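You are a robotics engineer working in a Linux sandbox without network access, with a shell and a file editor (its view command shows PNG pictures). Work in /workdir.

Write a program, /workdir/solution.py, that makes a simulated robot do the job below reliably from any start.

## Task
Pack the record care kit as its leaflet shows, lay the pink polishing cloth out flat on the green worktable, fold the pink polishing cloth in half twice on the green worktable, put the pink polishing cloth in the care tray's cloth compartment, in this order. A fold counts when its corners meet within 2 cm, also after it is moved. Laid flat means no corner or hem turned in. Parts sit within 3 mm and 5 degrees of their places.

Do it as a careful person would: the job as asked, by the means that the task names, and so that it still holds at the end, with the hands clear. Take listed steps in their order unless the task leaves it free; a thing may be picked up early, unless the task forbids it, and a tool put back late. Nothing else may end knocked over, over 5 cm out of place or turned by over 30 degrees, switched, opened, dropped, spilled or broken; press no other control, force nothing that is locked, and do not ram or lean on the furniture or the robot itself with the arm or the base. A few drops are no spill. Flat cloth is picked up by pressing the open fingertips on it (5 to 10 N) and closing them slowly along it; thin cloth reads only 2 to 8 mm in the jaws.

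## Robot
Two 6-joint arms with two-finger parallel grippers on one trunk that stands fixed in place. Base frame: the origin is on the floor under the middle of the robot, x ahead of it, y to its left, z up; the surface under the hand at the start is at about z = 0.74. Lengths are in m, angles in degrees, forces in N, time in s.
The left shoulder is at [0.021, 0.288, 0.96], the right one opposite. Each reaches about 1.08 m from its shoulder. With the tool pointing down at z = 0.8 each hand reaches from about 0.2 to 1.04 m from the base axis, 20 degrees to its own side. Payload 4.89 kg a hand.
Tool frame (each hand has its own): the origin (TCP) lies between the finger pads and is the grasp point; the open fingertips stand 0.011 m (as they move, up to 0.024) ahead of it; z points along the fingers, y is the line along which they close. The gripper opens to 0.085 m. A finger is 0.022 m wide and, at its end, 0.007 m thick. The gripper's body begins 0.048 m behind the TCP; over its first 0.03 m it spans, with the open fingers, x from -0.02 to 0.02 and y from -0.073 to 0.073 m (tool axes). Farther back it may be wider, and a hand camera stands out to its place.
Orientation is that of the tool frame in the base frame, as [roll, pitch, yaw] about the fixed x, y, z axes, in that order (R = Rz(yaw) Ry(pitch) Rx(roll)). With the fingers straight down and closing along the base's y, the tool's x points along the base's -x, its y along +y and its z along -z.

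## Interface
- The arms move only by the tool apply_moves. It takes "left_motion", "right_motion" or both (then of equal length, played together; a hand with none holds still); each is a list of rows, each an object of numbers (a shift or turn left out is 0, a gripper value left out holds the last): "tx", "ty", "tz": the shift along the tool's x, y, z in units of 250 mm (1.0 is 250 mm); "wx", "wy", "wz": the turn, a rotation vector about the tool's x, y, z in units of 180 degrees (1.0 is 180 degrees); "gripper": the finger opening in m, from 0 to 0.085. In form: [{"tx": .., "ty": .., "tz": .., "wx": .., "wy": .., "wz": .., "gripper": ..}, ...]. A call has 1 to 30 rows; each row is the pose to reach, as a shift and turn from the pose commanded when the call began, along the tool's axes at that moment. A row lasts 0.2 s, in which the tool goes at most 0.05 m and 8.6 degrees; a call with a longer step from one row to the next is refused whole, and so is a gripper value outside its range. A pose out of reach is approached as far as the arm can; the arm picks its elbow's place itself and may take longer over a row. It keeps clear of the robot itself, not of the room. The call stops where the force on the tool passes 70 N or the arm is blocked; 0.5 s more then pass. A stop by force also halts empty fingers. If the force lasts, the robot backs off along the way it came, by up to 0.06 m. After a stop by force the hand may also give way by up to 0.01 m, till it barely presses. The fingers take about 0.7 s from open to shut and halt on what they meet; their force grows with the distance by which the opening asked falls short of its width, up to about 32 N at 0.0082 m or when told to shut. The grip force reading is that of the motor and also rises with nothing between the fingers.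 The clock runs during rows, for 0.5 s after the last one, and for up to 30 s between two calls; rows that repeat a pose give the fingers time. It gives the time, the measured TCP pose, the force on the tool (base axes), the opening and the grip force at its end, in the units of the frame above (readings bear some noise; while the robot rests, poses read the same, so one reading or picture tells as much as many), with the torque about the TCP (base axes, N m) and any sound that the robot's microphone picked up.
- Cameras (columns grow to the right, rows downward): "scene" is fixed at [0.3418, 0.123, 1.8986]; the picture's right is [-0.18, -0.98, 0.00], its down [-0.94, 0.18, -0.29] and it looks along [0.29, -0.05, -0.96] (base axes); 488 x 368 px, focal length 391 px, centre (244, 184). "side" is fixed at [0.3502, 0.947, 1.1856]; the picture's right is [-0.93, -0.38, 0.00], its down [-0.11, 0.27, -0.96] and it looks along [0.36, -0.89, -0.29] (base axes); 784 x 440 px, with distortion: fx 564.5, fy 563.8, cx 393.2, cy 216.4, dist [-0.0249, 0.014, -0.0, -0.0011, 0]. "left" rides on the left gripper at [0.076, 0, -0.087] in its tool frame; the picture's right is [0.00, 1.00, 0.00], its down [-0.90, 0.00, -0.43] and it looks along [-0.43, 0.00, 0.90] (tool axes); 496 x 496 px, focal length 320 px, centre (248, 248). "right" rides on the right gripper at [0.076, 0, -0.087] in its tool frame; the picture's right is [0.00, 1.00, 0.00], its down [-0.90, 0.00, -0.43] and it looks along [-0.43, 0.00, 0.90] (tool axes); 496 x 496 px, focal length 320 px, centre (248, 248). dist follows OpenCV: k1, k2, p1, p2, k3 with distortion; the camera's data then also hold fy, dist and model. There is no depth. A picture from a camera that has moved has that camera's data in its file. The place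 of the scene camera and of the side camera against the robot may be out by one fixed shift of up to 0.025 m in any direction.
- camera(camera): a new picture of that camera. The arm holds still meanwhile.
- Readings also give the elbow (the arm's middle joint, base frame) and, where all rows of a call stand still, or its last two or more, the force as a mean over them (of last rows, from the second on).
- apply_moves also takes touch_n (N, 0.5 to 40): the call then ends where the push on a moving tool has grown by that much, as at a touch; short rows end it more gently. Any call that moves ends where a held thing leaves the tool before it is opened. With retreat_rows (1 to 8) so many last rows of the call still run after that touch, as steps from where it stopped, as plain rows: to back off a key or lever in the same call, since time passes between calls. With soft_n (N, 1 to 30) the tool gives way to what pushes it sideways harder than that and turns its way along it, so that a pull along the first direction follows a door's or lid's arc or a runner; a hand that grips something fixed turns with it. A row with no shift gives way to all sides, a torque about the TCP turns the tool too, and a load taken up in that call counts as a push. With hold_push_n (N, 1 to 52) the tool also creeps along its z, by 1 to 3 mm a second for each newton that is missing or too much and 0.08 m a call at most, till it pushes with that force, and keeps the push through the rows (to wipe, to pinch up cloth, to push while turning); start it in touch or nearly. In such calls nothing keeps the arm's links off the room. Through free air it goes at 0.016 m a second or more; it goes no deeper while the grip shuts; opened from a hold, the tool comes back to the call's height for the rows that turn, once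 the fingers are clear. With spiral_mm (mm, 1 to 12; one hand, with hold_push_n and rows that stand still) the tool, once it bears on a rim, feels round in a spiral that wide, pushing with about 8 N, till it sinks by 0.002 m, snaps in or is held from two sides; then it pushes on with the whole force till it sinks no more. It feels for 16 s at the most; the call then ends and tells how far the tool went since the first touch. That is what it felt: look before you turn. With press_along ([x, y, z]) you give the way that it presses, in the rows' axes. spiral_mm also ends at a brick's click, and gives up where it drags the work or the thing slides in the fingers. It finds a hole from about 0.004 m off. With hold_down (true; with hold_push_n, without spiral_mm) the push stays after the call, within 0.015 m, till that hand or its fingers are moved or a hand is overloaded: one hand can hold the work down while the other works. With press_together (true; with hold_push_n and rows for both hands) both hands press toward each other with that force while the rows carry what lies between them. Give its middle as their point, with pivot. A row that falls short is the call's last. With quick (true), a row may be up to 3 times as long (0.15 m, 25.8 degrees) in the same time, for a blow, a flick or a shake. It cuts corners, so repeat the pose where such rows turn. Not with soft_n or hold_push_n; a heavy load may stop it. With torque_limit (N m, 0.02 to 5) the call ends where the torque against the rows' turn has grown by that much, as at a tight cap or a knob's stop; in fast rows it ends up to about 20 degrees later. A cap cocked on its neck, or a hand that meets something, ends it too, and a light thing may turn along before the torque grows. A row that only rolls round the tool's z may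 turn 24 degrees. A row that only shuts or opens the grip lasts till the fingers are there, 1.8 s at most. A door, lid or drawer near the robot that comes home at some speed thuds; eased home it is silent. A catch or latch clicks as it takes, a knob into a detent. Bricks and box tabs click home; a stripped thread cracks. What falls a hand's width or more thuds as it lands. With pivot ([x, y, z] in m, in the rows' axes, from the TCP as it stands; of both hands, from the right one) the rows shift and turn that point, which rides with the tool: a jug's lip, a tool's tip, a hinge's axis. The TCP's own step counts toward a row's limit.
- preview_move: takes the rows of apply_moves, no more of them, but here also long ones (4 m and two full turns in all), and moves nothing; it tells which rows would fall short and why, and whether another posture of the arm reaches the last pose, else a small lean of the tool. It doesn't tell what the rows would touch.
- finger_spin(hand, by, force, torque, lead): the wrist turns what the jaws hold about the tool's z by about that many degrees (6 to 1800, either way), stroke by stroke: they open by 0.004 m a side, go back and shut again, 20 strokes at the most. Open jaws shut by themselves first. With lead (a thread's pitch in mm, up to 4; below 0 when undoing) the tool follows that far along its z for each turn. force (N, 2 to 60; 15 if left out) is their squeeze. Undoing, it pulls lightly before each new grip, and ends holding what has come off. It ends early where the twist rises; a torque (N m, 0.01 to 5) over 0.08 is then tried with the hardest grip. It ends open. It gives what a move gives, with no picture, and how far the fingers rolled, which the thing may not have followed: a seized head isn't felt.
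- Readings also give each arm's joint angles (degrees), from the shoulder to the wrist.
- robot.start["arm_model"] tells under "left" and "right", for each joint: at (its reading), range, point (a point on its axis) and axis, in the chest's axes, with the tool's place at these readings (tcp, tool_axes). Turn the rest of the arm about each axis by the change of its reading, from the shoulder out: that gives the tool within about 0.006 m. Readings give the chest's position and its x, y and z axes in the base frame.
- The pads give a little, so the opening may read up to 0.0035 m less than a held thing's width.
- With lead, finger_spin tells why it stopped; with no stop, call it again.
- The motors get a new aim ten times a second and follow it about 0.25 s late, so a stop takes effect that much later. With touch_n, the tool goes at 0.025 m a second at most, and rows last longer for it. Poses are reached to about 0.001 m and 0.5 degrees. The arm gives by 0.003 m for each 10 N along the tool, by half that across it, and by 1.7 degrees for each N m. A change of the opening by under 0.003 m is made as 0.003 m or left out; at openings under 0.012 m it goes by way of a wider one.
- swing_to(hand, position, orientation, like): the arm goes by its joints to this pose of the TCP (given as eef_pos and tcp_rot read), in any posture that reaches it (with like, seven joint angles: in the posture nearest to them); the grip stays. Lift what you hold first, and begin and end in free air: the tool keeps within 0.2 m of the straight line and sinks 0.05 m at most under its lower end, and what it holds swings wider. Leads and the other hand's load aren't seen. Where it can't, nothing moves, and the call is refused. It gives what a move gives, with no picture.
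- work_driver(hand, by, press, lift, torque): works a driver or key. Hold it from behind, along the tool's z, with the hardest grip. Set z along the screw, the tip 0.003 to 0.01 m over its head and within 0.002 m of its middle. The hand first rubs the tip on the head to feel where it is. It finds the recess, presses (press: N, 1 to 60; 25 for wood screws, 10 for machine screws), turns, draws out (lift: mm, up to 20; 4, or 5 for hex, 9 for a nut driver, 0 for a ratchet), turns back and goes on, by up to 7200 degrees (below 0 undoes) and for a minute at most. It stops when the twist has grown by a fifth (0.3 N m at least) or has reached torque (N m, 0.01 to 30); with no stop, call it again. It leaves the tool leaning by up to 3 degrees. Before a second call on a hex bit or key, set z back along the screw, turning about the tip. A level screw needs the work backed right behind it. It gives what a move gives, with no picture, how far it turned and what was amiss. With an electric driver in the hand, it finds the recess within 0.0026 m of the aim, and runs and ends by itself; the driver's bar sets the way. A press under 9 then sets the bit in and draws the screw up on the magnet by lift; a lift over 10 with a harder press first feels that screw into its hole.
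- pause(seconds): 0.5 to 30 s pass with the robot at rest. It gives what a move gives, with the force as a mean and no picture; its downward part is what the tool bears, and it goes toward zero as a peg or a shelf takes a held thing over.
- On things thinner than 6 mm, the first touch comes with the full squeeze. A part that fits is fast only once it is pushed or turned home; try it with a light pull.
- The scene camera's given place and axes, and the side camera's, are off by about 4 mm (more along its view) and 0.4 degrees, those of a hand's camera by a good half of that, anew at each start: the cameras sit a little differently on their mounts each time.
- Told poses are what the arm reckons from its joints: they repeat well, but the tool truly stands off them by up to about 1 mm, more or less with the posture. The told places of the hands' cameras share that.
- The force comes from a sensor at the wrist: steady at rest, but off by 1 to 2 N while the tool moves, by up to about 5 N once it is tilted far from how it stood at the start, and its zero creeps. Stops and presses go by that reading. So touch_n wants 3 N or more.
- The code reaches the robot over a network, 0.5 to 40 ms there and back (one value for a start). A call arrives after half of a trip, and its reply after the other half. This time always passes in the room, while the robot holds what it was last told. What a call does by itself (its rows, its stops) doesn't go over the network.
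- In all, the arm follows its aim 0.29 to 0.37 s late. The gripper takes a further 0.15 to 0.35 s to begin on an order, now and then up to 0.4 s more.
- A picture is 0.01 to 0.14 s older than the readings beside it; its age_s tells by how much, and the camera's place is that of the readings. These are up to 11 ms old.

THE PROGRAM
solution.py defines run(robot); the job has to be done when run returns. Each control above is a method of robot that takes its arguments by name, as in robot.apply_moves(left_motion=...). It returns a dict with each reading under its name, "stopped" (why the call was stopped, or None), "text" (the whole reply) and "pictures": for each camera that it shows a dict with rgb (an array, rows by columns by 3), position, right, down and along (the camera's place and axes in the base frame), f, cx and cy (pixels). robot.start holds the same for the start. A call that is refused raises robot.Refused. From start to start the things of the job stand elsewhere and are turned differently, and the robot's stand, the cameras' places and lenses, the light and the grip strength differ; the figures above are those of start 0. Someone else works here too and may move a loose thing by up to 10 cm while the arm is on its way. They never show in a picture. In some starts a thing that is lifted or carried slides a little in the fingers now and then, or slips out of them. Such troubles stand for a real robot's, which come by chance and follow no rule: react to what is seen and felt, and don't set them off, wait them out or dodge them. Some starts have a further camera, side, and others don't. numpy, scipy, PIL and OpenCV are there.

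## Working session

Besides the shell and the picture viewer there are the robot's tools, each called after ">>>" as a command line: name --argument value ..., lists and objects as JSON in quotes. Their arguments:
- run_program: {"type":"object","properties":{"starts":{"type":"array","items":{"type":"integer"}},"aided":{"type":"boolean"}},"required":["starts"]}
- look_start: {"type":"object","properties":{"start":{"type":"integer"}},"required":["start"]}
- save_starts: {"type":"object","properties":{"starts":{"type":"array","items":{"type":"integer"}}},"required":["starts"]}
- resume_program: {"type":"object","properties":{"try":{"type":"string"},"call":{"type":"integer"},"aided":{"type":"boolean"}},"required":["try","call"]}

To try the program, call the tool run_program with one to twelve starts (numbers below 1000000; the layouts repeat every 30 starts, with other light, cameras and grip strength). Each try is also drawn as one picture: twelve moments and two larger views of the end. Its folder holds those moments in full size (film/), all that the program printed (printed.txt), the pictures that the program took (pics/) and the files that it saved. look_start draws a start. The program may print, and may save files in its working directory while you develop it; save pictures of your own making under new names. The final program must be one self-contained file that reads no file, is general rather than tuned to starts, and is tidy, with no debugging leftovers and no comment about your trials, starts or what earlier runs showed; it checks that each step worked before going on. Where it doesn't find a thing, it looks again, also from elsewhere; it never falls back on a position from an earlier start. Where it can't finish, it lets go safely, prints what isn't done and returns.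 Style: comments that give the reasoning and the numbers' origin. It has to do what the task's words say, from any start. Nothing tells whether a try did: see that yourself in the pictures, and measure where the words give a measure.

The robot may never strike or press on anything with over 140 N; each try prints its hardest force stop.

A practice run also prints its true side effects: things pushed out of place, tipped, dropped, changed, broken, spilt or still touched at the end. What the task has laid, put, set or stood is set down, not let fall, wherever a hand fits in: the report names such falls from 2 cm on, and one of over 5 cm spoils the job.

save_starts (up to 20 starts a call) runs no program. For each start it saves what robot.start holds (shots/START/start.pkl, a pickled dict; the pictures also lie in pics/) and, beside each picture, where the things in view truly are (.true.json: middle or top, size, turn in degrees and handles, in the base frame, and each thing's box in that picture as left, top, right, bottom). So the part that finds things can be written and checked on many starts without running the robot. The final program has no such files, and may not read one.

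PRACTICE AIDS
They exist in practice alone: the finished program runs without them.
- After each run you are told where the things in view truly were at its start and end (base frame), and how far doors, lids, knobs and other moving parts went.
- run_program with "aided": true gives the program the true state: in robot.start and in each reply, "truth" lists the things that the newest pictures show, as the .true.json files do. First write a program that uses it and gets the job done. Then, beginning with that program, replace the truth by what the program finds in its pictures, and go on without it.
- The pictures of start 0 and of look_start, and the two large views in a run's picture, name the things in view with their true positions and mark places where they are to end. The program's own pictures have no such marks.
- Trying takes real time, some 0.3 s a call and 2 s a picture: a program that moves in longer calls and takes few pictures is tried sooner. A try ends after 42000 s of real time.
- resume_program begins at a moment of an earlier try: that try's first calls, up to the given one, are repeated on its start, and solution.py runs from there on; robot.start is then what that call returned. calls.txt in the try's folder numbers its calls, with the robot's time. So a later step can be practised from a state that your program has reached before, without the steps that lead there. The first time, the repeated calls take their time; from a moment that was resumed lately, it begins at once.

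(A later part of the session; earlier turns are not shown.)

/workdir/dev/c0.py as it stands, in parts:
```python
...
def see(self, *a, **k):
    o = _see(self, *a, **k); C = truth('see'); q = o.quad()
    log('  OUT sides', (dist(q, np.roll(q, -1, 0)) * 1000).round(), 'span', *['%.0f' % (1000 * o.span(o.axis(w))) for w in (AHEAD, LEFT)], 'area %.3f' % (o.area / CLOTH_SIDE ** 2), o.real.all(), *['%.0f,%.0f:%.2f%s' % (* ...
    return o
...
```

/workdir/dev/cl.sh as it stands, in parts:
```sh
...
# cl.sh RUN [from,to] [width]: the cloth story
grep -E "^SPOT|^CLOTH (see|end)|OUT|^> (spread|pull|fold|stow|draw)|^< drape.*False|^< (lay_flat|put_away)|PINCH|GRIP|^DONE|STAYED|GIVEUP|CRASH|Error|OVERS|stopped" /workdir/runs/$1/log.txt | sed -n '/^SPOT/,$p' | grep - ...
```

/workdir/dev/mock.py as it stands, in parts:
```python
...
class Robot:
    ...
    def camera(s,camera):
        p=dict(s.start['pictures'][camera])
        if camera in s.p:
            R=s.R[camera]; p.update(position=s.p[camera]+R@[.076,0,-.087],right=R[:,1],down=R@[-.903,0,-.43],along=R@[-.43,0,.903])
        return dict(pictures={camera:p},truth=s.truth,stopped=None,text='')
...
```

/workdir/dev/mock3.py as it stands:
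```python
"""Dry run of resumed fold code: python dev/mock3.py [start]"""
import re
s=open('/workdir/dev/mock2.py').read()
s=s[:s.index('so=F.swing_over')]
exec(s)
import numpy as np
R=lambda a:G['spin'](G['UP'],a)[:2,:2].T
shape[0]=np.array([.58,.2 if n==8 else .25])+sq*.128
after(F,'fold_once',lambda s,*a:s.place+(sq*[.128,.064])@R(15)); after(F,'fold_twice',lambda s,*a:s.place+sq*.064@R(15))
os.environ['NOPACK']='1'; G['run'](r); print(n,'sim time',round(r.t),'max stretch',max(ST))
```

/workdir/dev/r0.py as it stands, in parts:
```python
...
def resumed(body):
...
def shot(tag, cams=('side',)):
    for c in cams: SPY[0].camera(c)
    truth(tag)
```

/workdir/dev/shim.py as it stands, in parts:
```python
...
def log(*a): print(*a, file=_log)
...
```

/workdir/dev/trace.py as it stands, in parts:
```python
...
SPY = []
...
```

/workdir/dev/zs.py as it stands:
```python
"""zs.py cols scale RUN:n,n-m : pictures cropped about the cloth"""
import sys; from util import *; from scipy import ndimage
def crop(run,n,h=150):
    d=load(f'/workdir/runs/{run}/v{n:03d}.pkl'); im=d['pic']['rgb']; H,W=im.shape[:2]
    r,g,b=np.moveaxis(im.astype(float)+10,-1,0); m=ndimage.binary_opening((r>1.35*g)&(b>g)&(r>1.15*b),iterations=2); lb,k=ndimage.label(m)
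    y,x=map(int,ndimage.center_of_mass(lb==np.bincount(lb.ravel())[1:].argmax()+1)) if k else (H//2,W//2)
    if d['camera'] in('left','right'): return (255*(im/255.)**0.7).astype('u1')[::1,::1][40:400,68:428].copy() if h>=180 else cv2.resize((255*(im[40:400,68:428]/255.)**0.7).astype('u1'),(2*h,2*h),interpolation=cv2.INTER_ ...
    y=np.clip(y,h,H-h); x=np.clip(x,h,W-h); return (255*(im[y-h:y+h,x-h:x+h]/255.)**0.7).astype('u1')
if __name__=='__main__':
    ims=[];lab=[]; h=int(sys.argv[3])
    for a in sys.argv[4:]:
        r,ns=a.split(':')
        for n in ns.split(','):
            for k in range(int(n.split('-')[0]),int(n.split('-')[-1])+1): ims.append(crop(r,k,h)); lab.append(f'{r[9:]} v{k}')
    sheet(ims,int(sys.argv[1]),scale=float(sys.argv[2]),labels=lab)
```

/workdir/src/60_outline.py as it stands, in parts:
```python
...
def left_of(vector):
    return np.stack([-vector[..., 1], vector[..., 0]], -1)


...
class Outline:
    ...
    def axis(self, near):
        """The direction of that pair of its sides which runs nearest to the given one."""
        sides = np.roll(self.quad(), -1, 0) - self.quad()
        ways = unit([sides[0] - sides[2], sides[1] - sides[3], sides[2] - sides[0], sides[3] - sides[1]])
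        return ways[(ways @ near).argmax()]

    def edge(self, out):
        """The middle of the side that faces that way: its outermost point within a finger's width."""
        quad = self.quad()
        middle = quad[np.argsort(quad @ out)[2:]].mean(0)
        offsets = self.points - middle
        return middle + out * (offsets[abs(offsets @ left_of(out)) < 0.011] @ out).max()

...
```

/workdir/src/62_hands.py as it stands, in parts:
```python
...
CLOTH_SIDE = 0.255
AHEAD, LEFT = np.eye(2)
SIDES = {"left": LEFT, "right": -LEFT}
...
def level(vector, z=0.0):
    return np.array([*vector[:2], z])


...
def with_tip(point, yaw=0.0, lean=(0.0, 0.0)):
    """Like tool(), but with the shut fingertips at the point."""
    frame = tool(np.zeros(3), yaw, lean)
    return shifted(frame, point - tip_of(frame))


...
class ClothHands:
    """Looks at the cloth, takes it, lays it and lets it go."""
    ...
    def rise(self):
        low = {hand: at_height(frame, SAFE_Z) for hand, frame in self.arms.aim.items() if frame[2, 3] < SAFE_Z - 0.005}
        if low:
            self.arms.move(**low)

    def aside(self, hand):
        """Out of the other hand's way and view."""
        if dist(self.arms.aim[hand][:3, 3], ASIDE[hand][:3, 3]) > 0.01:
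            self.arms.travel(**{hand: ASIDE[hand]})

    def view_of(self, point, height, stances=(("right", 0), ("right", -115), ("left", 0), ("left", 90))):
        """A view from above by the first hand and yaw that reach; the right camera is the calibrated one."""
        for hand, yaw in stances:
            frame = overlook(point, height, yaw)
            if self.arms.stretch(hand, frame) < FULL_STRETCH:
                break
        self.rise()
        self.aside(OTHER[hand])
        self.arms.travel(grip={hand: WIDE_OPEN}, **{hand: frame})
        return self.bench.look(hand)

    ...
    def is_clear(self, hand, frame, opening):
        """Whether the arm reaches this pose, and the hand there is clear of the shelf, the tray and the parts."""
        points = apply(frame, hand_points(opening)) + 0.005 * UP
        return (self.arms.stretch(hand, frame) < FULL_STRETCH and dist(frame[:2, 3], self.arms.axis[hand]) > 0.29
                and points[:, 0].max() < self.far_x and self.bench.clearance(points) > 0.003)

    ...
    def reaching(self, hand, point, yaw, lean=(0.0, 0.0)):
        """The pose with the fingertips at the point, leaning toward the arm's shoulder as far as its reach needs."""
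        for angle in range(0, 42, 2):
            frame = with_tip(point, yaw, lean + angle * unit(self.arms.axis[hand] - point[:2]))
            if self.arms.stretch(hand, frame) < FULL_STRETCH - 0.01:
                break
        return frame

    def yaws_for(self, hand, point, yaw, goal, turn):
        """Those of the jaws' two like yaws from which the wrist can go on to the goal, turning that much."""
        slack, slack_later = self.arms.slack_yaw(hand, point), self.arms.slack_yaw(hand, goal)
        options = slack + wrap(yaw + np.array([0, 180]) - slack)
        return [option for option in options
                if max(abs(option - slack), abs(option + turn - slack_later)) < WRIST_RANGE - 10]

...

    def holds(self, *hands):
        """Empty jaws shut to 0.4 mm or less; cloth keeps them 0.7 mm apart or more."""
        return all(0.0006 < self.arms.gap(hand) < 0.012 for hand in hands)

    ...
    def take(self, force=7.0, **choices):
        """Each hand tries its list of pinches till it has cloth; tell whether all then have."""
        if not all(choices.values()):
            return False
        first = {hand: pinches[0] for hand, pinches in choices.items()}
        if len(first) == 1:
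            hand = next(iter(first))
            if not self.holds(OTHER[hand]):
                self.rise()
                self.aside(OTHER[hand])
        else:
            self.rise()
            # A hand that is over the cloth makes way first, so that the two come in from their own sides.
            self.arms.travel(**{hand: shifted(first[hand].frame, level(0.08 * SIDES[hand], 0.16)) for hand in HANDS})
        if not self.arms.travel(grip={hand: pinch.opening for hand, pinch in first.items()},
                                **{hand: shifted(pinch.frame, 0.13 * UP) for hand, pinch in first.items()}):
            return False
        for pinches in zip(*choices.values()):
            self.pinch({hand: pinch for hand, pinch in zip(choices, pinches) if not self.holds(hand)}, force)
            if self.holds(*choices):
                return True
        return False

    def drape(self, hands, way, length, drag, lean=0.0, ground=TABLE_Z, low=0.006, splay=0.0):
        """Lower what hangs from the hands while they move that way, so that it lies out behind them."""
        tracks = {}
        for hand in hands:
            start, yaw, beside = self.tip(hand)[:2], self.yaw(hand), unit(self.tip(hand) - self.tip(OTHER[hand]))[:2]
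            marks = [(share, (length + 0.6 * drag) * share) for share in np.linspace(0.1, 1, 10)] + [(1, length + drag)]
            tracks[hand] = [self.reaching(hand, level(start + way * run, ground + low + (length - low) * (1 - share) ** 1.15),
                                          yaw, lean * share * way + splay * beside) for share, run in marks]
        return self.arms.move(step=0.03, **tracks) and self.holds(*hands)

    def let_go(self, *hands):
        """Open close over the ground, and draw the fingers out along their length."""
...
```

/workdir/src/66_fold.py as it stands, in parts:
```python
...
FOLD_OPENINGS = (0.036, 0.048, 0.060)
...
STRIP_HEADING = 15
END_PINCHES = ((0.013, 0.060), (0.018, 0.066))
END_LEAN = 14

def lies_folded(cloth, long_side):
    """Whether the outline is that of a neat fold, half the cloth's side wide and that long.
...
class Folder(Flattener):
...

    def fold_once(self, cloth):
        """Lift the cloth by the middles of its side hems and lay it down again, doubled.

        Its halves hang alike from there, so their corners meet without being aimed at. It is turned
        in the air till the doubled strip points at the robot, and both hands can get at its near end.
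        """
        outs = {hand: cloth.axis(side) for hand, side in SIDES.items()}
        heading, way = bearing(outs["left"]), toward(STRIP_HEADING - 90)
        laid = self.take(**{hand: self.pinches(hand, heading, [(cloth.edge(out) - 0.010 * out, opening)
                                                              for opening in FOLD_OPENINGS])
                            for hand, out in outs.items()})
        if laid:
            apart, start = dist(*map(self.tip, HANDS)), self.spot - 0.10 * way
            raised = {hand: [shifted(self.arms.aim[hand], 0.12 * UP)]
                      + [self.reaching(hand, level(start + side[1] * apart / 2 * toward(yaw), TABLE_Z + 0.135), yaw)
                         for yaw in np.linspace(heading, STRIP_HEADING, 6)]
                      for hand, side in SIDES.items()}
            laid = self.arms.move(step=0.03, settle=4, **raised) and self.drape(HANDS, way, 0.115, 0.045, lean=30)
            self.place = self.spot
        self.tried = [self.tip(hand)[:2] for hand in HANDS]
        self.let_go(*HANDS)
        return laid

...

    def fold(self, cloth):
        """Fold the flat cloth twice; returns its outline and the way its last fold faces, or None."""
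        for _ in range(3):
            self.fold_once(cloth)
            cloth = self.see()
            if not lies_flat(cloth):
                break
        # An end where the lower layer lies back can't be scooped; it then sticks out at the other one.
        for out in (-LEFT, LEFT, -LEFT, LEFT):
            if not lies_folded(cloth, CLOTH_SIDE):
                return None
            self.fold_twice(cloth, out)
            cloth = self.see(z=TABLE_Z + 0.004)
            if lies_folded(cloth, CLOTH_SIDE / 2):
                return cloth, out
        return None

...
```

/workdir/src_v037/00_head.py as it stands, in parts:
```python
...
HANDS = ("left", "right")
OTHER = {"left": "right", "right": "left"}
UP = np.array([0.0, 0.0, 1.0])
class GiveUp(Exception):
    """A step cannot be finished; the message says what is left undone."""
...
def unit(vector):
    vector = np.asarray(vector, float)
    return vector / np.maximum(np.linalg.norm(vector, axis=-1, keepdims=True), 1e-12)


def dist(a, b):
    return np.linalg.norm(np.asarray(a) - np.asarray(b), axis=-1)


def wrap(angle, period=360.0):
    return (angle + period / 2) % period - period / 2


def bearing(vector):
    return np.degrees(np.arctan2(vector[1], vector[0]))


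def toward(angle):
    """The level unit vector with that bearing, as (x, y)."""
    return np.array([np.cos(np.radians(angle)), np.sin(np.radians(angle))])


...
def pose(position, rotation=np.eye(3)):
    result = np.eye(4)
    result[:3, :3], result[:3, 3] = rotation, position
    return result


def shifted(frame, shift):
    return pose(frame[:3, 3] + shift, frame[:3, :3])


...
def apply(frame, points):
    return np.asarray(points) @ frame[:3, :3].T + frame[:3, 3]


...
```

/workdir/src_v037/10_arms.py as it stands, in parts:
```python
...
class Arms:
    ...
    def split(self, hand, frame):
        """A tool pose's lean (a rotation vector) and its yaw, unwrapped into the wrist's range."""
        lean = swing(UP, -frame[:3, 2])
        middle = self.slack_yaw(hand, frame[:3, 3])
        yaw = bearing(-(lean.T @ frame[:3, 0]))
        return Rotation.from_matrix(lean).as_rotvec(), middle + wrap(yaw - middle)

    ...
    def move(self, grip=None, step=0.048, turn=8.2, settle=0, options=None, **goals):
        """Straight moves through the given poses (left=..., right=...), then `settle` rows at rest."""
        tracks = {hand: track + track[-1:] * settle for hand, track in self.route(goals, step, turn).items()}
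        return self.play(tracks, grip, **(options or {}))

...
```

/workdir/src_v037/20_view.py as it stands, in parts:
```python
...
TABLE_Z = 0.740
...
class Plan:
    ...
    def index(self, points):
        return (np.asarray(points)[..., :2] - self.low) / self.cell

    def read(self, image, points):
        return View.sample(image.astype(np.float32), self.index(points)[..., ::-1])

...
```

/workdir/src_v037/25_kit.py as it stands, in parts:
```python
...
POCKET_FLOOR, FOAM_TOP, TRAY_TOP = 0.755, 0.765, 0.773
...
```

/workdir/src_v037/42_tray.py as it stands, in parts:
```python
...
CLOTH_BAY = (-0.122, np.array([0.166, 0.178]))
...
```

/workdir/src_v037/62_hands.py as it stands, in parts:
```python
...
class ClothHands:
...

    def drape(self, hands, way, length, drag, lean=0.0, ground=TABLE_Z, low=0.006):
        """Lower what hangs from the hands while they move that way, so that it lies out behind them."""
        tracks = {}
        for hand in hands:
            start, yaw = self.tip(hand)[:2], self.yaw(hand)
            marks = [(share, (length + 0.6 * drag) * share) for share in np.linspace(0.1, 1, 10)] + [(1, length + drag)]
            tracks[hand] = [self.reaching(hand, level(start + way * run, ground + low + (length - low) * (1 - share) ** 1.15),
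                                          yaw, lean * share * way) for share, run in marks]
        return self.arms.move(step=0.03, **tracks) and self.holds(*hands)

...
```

View /tmp/m.png

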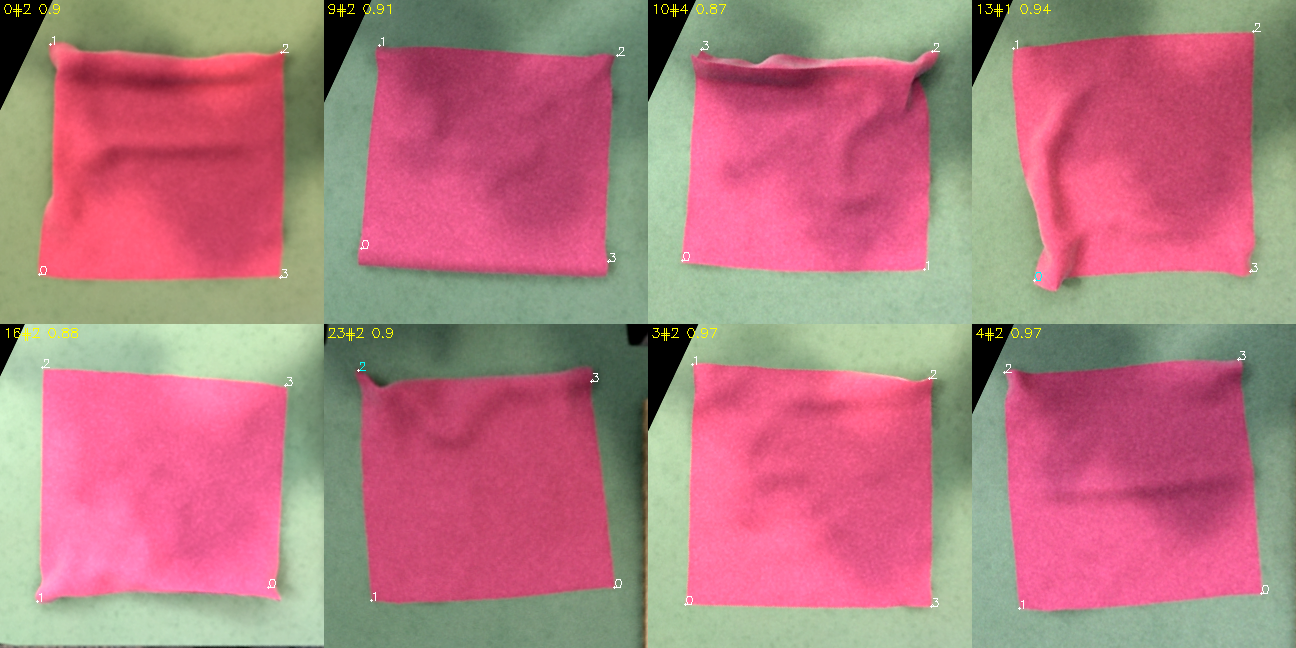

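```bash
cd /workdir; python - <<'E'
s=open('src/66_fold.py').read()
a=s.index('    def fold_once'); b=s.index('    def fold(self')
new='''    def lay_doubled(self, heading, new_heading, way, end):
        """Lift the cloth by the two ends of the fold to be, turn it, and lay it down with that fold at `end`.

        Its halves hang alike, so their corners meet without being aimed at. The leading half lands underneath.
        """
        apart, start, tracks = dist(*map(self.tip, HANDS)), end - 0.16 * way, {}
        for hand, side in SIDES.items():
            lean, yaw = self.lean(hand), self.yaw(hand)
            tracks[hand] = [shifted(self.arms.aim[hand], 0.12 * UP)] + [
                self.reaching(hand, level(start + side[1] * apart / 2 * toward(heading + turn), TABLE_Z + 0.135),
                              yaw + turn, lean) for turn in np.linspace(0, new_heading - heading, 6)]
        self.place = end - 0.06 * way
        return self.arms.move(step=0.03, settle=4, **tracks) and self.drape(HANDS, way, 0.115, 0.045, lean=30)

    def fold_once(self, cloth):
        """Double the cloth from the middles of its side hems, into a strip that points at the robot."""
        outs = {hand: cloth.axis(side) for hand, side in SIDES.items()}
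        heading, way = bearing(outs["left"]), toward(STRIP_HEADING - 90)
        points = {hand: cloth.edge(out) - 0.010 * out + LIP / 2 * left_of(outs["left"]) for hand, out in outs.items()}
        laid = (self.take(**{hand: self.pinches(hand, heading, [(points[hand], opening) for opening in FOLD_OPENINGS])
                             for hand in HANDS})
                and self.lay_doubled(heading, STRIP_HEADING, way, self.spot + 0.05 * way))
        self.tried = [self.tip(hand)[:2] for hand in HANDS]
        self.let_go(*HANDS)
        return laid

    def fold_twice(self, cloth):
        """Double the strip from the middles of its long sides: its fold on the right, its lip on the left."""
        out = cloth.axis(LEFT)
        heading, way = bearing(out), left_of(out)
        lip, fold = cloth.edge(out) - 0.015 * out, cloth.edge(-out) + 0.012 * out
        laid = (self.take(left=self.pinches("left", heading - 180, [(lip, opening) for opening in FOLD_OPENINGS], 14 * out),
                          right=self.pinches("right", heading, [(fold, opening) for opening in FOLD_OPENINGS]))
                and self.lay_doubled(heading, heading, way, self.spot + 0.12 * way))
        self.let_go(*HANDS)
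        return laid

    def stow(self, cloth):
        """Take the folded cloth astride its four loose corners, and lay it into its compartment."""
        corner, tray = cloth.end(cloth.axis(AHEAD))["left"], self.bench.tray
        bay = apply(tray, [CLOTH_BAY[0], 0, 0])[:2]
        tip = corner.tip - LIP / 2 * corner.side
        ways = sorted(toward(bearing(tray[:2, 0]) + 45 + 90 * np.arange(4)).T, key=lambda way: -way @ corner.out)
        for hand, way in itertools.product(("right", "left"), ways):
            turn, end = wrap(bearing(way) - bearing(corner.out)), bay + 0.075 * way
            for yaw in self.yaws_for(hand, tip, bearing(-corner.out), end, turn):
                pinches = self.pinches(hand, yaw, [(tip - depth * corner.out, opening) for depth, opening in END_PINCHES])
                if pinches and self.is_clear(hand, with_tip(level(end, POCKET_FLOOR + 0.010), yaw + turn), 0.022):
                    break
            else:
                continue
            break
        else:
            raise GiveUp("no hand can bring the folded cloth to its compartment")
        laid = self.take(**{hand: pinches})
        if laid:
            start = end - 0.19 * way
            path = [self.reaching(hand, level(tip - back * corner.out, TABLE_Z + z), yaw)
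                    for back, z in ((0.03, 0.06), (0.08, 0.14), (0.10, 0.23))]
            path += [self.reaching(hand, level(start, z), yaw + turn) for z in (TABLE_Z + 0.23, POCKET_FLOOR + 0.19)]
            laid = (self.arms.move(step=0.03, settle=4, **{hand: path})
                    and self.drape([hand], way, 0.165, 0.025, ground=POCKET_FLOOR, low=0.010))
            self.place = bay
        self.let_go(hand)
        return laid

'''
s=s[:a]+new+s[b:]
s=s.replace("END_PINCHES = ((0.013, 0.060), (0.018, 0.066))\nEND_LEAN = 14","END_PINCHES = ((0.014, 0.066), (0.020, 0.076))\nLIP = 0.012")
open('src/66_fold.py','w').write(s)
s=open('src/62_hands.py').read()
s=s.replace("ground=TABLE_Z, low=0.006, splay=0.0):","ground=TABLE_Z, low=0.006):")
s=s.replace("yaw, lean * share * way + splay * beside) for share, run in marks]","yaw, splay + lean * share * way) for share, run in marks]")
s=s.replace("start, yaw, beside = self.tip(hand)[:2], self.yaw(hand), unit(self.tip(hand) - self.tip(OTHER[hand]))[:2]",
 "start, yaw, splay = self.tip(hand)[:2], self.yaw(hand), left_of(way) * (self.lean(hand) @ left_of(way))")
s=s.replace('''    def holds(self''','''    def lean(self, hand):
        return -left_of(np.degrees(self.arms.split(hand, self.arms.aim[hand])[0][:2]))

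    def holds(self''')
s=s.replace('''        if len(first) == 1:
            hand = next(iter(first))
            if not self.holds(OTHER[hand]):
                self.rise()
                self.aside(OTHER[hand])
        else:
            self.rise()''','''        self.rise()
        if len(first) == 1:
            self.aside(OTHER[next(iter(first))])
        else:''')
open('src/62_hands.py','w').write(s)
E
cat > dev/f1.py <<'E'
_lg2 = ClothHands.let_go
def lg2(self, *hands, **kw):
    shot('before', ('side',)); _lg2(self, *hands, **kw); shot('after')
ClothHands.let_go = lg2
_dr2 = ClothHands.drape
def dr2(self, hands, *a, **kw):
    for h in hands: SPY[0].camera(h)
    return _dr2(self, hands, *a, **kw)
ClothHands.drape = dr2
def body(r, f):
    cloth = f.see(); f.fold_once(cloth); cloth = f.see((0.33, 0.4)); log('FOLDED', lies_folded(cloth, CLOTH_SIDE))
    f.fold_twice(cloth); cloth = f.see((0.3, 0.4), z=TABLE_Z + 0.004); log('FOLDED', lies_folded(cloth, CLOTH_SIDE / 2))
    if cloth.area < 0.33 * CLOTH_SIDE ** 2: f.stow(cloth); cloth = f.see((0.3, 0.4), POCKET_FLOOR + 0.004)
run = resumed(body)
E
dev/build.sh dev/c0.py dev/state.py dev/r0.py dev/f1.py; python dev/mock3.py 8; grep -v "pic v\|^CLOTH" /tmp/mock/log.txt | sed -n '/^> fold_twice/,$p' | sed -E 's/real [0-9/]+ t [0-9.]+//; s/, \[0, 0, 0.0\]//g' | cut -c1-170 | grep -v "^<\|apply [145] "
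```

```text
8 sim time 72 max stretch 0.919
> fold_twice 
 [24] apply 13 {'quick': True}   ('l', [0.5627, 0.3426, 0.9248], [-180.0, 14.0, 105.2], 0.022) ('r', [0.5912, 0.0777, 0.9228], [180.0, 0.0, -74.8], 0.085) 
 [25] apply 3 {'quick': True}   ('l', [0.5627, 0.2626, 0.8948], [-180.0, 14.0, 105.2], 0.036) ('r', [0.5912, 0.1577, 0.8928], [180.0, 0.0, -74.8], 0.036) 
 [28] apply 8 {'hold_push_n': 7.0}   ('l', [0.5627, 0.2626, 0.7668], [-180.0, 14.0, 105.2], 0.0016) ('r', [0.5912, 0.1577, 0.7648], [180.0, 0.0, -74.8], 0.0016) 
 [29] apply 2    ('l', [0.5627, 0.2626, 0.7768], [-180.0, 14.0, 105.2], 0.0016) ('r', [0.5912, 0.1577, 0.7748], [180.0, 0.0, -74.8], 0.0016) 
  PINCH l 564,257 g36 lean14 -> 1.6; r 591,158 g36 lean0 -> 1.6;
 [30] apply 15    ('l', [0.6035, 0.2658, 0.8983], [-180.0, 14.0, 105.2], 0.0016) ('r', [0.6321, 0.1609, 0.899], [180.0, 0.0, -74.8], 0.0016) 
  GRIP l:3/158 r:2/182 103 [-0.9649 -0.2626]
 [34] apply 12    ('l', [0.4378, 0.2202, 0.7661], [149.4, 13.3, 101.6], 0.0016) ('r', [0.4662, 0.1156, 0.7669], [-150.0, 0.0, -74.8], 0.0016) 
 [38] apply 2    ('l', [0.4109, 0.2249, 0.808], [149.4, 13.3, 101.6], 0.022) ('r', [0.4421, 0.109, 0.8102], [-150.0, 0.0, -74.8], 0.022) 
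 [40] apply 2    ('l', [0.4109, 0.2249, 0.89], [149.4, 13.3, 101.6], 0.022) ('r', [0.4421, 0.109, 0.89], [-150.0, 0.0, -74.8], 0.022) 
 [41] apply 7 {'quick': True}   ('l', [0.4202, 0.6202, 1.0197], [-180.0, -0.0, 180.0], 0.022) 
 [42] apply 8 {'quick': True}   ('r', [0.5693, 0.1843, 0.9391], [180.0, -12.0, -180.0], 0.085) 
  OUT sides [130. 130. 129. 130.] span 129 129 area 0.255 True 444,230:0.88- 477,105:0.88- 602,139:0.87- 568,263:0.87-
FOLDED True
> stow 
 [47] apply 8 {'hold_push_n': 7.0}   ('r', [0.5623, 0.2462, 0.7591], [180.0, -0.0, -119.6], 0.0016) 
 [48] apply 2    ('r', [0.5623, 0.2462, 0.7691], [180.0, -0.0, -119.6], 0.0016) 
  PINCH r 562,246 g66 lean0 -> 1.6;
 [49] apply 27    ('r', [0.4959, -0.1593, 0.969], [180.0, -0.0, -135.0], 0.0016) 
  GRIP r:2/499 785 [0.7071 0.7071]
 [52] apply 12    ('r', [0.6302, -0.0249, 0.7889], [180.0, -0.0, -135.0], 0.0016) 
 [56] apply 3    ('r', [0.6302, -0.0249, 0.8389], [180.0, -0.0, -135.0], 0.022) 
 [58] apply 2    ('r', [0.6302, -0.0249, 0.89], [180.0, -0.0, -135.0], 0.022) 
  OUT sides [123. 123. 123. 123.] span 122 123 area 0.229 True 516,-17:0.88- 516,-139:0.88- 638,-17:0.88- 638,-139:0.88-
DONE
```

>>> resume_program --try "035_start8" --call 221 --aided true

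```text
start 8: the program ran to its end; ended at 430 s after 65 calls; force stops 0; side effects: none; picture: runs/039_start8/film.png
truly, at the start (base frame, m): record care tray middle [0.577, -0.2, 0.761], turned -90.0 degrees; blue cleaner bottle middle [0.428, 0.098, 0.758], turned -180.0 degrees; orange cleaner bottle middle [0.43, -0.385, 0.776], turned -93.0 degrees; yellow stylus brush middle [0.43, -0.082, 0.774], turned -90.0 degrees; silver record weight middle [0.322, -0.013, 0.766], turned 14.0 degrees; black stylus scale middle [0.359, -0.427, 0.758], turned -156.0 degrees; walnut record brush middle [0.365, -0.24, 0.765], turned -94.0 degrees; green bubble level middle [0.32, -0.086, 0.756], turned -101.0 degrees; brass spindle adapter middle [0.43, -0.31, 0.765], turned -88.0 degrees; red stylus box middle [0.42, -0.128, 0.762], turned -131.0 degrees; purple stylus gel pot middle [0.433, -0.232, 0.762], turned -95.0 degrees; pink polishing cloth middle [0.675, 0.321, 0.756], its own corners [[0.704, 0.432, 0.742], [0.715, 0.345, 0.744], [0.736, 0.227, 0.741], [0.58, 0.34, 0.741]], 33% lying open; green worktable top [0.62, -0.18, 0.74], turned -90.0 degrees; care tray's cloth compartment top [0.577, -0.079, 0.755], turned -90.0 degrees; care kit leaflet middle [1.008, 0.258, 0.975], turned -90.0 degrees; box leaflet middle [0.995, -0.63, 0.975], turned -90.0 degrees
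truly, at the end (base frame, m): record care tray middle [0.577, -0.2, 0.761], turned -90.0 degrees; blue cleaner bottle middle [0.635, -0.255, 0.802], turned 68.0 degrees; orange cleaner bottle middle [0.635, -0.317, 0.782], turned -104.0 degrees; yellow stylus brush middle [0.635, -0.374, 0.78], turned -135.0 degrees; silver record weight middle [0.575, -0.265, 0.774], turned 15.0 degrees; black stylus scale middle [0.577, -0.359, 0.766], turned -90.0 degrees; walnut record brush middle [0.515, -0.285, 0.772], turned 90.0 degrees; green bubble level middle [0.515, -0.379, 0.766], turned 164.0 degrees; brass spindle adapter middle [0.635, -0.194, 0.771], turned 3.0 degrees; red stylus box middle [0.575, -0.193, 0.768], turned 0.0 degrees; purple stylus gel pot middle [0.517, -0.195, 0.768], turned 5.0 degrees; pink polishing cloth middle [0.58, -0.071, 0.763], its own corners [[0.645, -0.017, 0.777], [0.651, -0.026, 0.765], [0.646, -0.021, 0.761], [0.641, -0.022, 0.758]], 26% lying open; green worktable top [0.62, -0.18, 0.74], turned -90.0 degrees; care tray's cloth compartment top [0.577, -0.079, 0.755], turned -90.0 degrees; beige work board middle [0.505, -0.2, 0.744], turned -90.0 degrees
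```

```bash
cd /workdir; cat > dev/fl.sh <<'E'
#!/bin/bash
# fl.sh RUN: the fold story
grep -E "^CLOTH (see|hanging|before|after|end|wiped|taken)|OUT|^> |PINCH|FOLDED|VAR|stopped|SHORT|GIVEUP|CRASH|Error|DONE|^< (drape|take).*False" /workdir/runs/$1/log.txt | sed -E "s/real [0-9]+\///; s/; the commanded pose.*//; s/\('[lr]'.*//; s/^CLOTH //; s/ (True|False) [0-9]+,[0-9-]+:.*//" | cut -c1-150
E
chmod +x dev/fl.sh; r=$(ls -t runs | head -1); dev/fl.sh $r; grep "pic v" runs/$r/log.txt | awk '{printf "%s %s; ",$3,$4}'; grep -E "apply" runs/$r/log.txt | tail -1 | cut -c1-60
```

```text
see 472,353,1 720,333,1 704,82,5 451,96,1 open 0.98 top 10 d 249 252 253 258 x 357 359
  OUT sides [250. 257. 251. 250.] span 253 257 area 0.971
> fold_once 
  PINCH l 588,333 g36 lean0 -> 0.0; r 571,100 g36 lean0 -> 0.0;
  PINCH l 588,333 g48 lean0 -> 2.9; r 571,100 g48 lean0 -> 10.8;
hanging 668,353,22 673,344,21 430,268,21 426,272,36 open 0.12 top 149 d 10 255 16 256 x 253 258
before 685,293,4 688,293,1 441,226,1 440,213,4 open 0.5 top 21 d 4 256 13 258 x 253 261
after 685,293,4 688,293,2 441,226,1 439,214,4 open 0.52 top 14 d 4 256 13 258 x 253 261
see 685,293,4 688,293,2 441,226,1 439,214,4 open 0.52 top 14 d 4 256 13 258 x 253 261
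  OUT sides [129. 255. 128. 260.] span 262 134 area 0.513
FOLDED True
> fold_twice 
  PINCH l 567,245 g36 lean14 -> 2.3; r 593,147 g36 lean0 -> 5.2;
hanging 641,273,24 635,267,16 597,267,15 597,262,16 open 0.09 top 148 d 12 38 5 46 x 45 38
before 555,263,9 567,254,7 559,260,4 554,255,2 open 0.26 top 24 d 15 10 7 11 x 7 14
after 555,263,10 568,254,7 560,260,5 554,255,2 open 0.27 top 22 d 16 10 8 11 x 8 15
see 555,263,10 568,254,7 560,260,5 554,255,2 open 0.27 top 22 d 16 10 8 11 x 8 15
  OUT sides [129. 127. 124. 132.] span 142 134 area 0.267
FOLDED False
> stow 
  PINCH r 550,247 g66 lean0 -> 4.0;
hanging 507,-150,223 502,-158,210 505,-153,212 498,-159,210 open 0.17 top 234 d 16 6 9 18 x 12 4
before 641,-14,44 636,-22,30 639,-17,33 632,-24,30 open 0.22 top 55 d 17 7 10 19 x 12 4
after 645,-17,37 651,-26,25 646,-21,21 641,-22,18 open 0.26 top 40 d 16 8 6 20 x 17 13
see 645,-17,37 651,-26,25 646,-21,21 641,-22,18 open 0.26 top 40 d 16 8 6 20 x 17 13
  OUT sides [131. 129. 136. 133.] span 144 137 area 0.271
DONE
end 645,-17,37 651,-26,25 646,-21,21 641,-22,18 open 0.26 top 40 d 16 8 6 20 x 17 13
v001 scene; v001 right; v002 left; v003 right; v004 scene; v005 side; v006 scene; v007 side; v008 right; v009 left; v010 right; v011 scene; v012 side; v013 scene; v014 side; v015 right; v016 right; v017 scene; v018 side; v019 scene; v020 side; v021 right; v022 scene;  [62] apply 4 {'quick': True} real 6/874 t 430.4  ('r', [0.6
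```

```bash
cd /workdir/dev; python zs.py 4 1.3 130 039_start8:8,9,14,15,16,18,20,21
```

```text
(no output)
```

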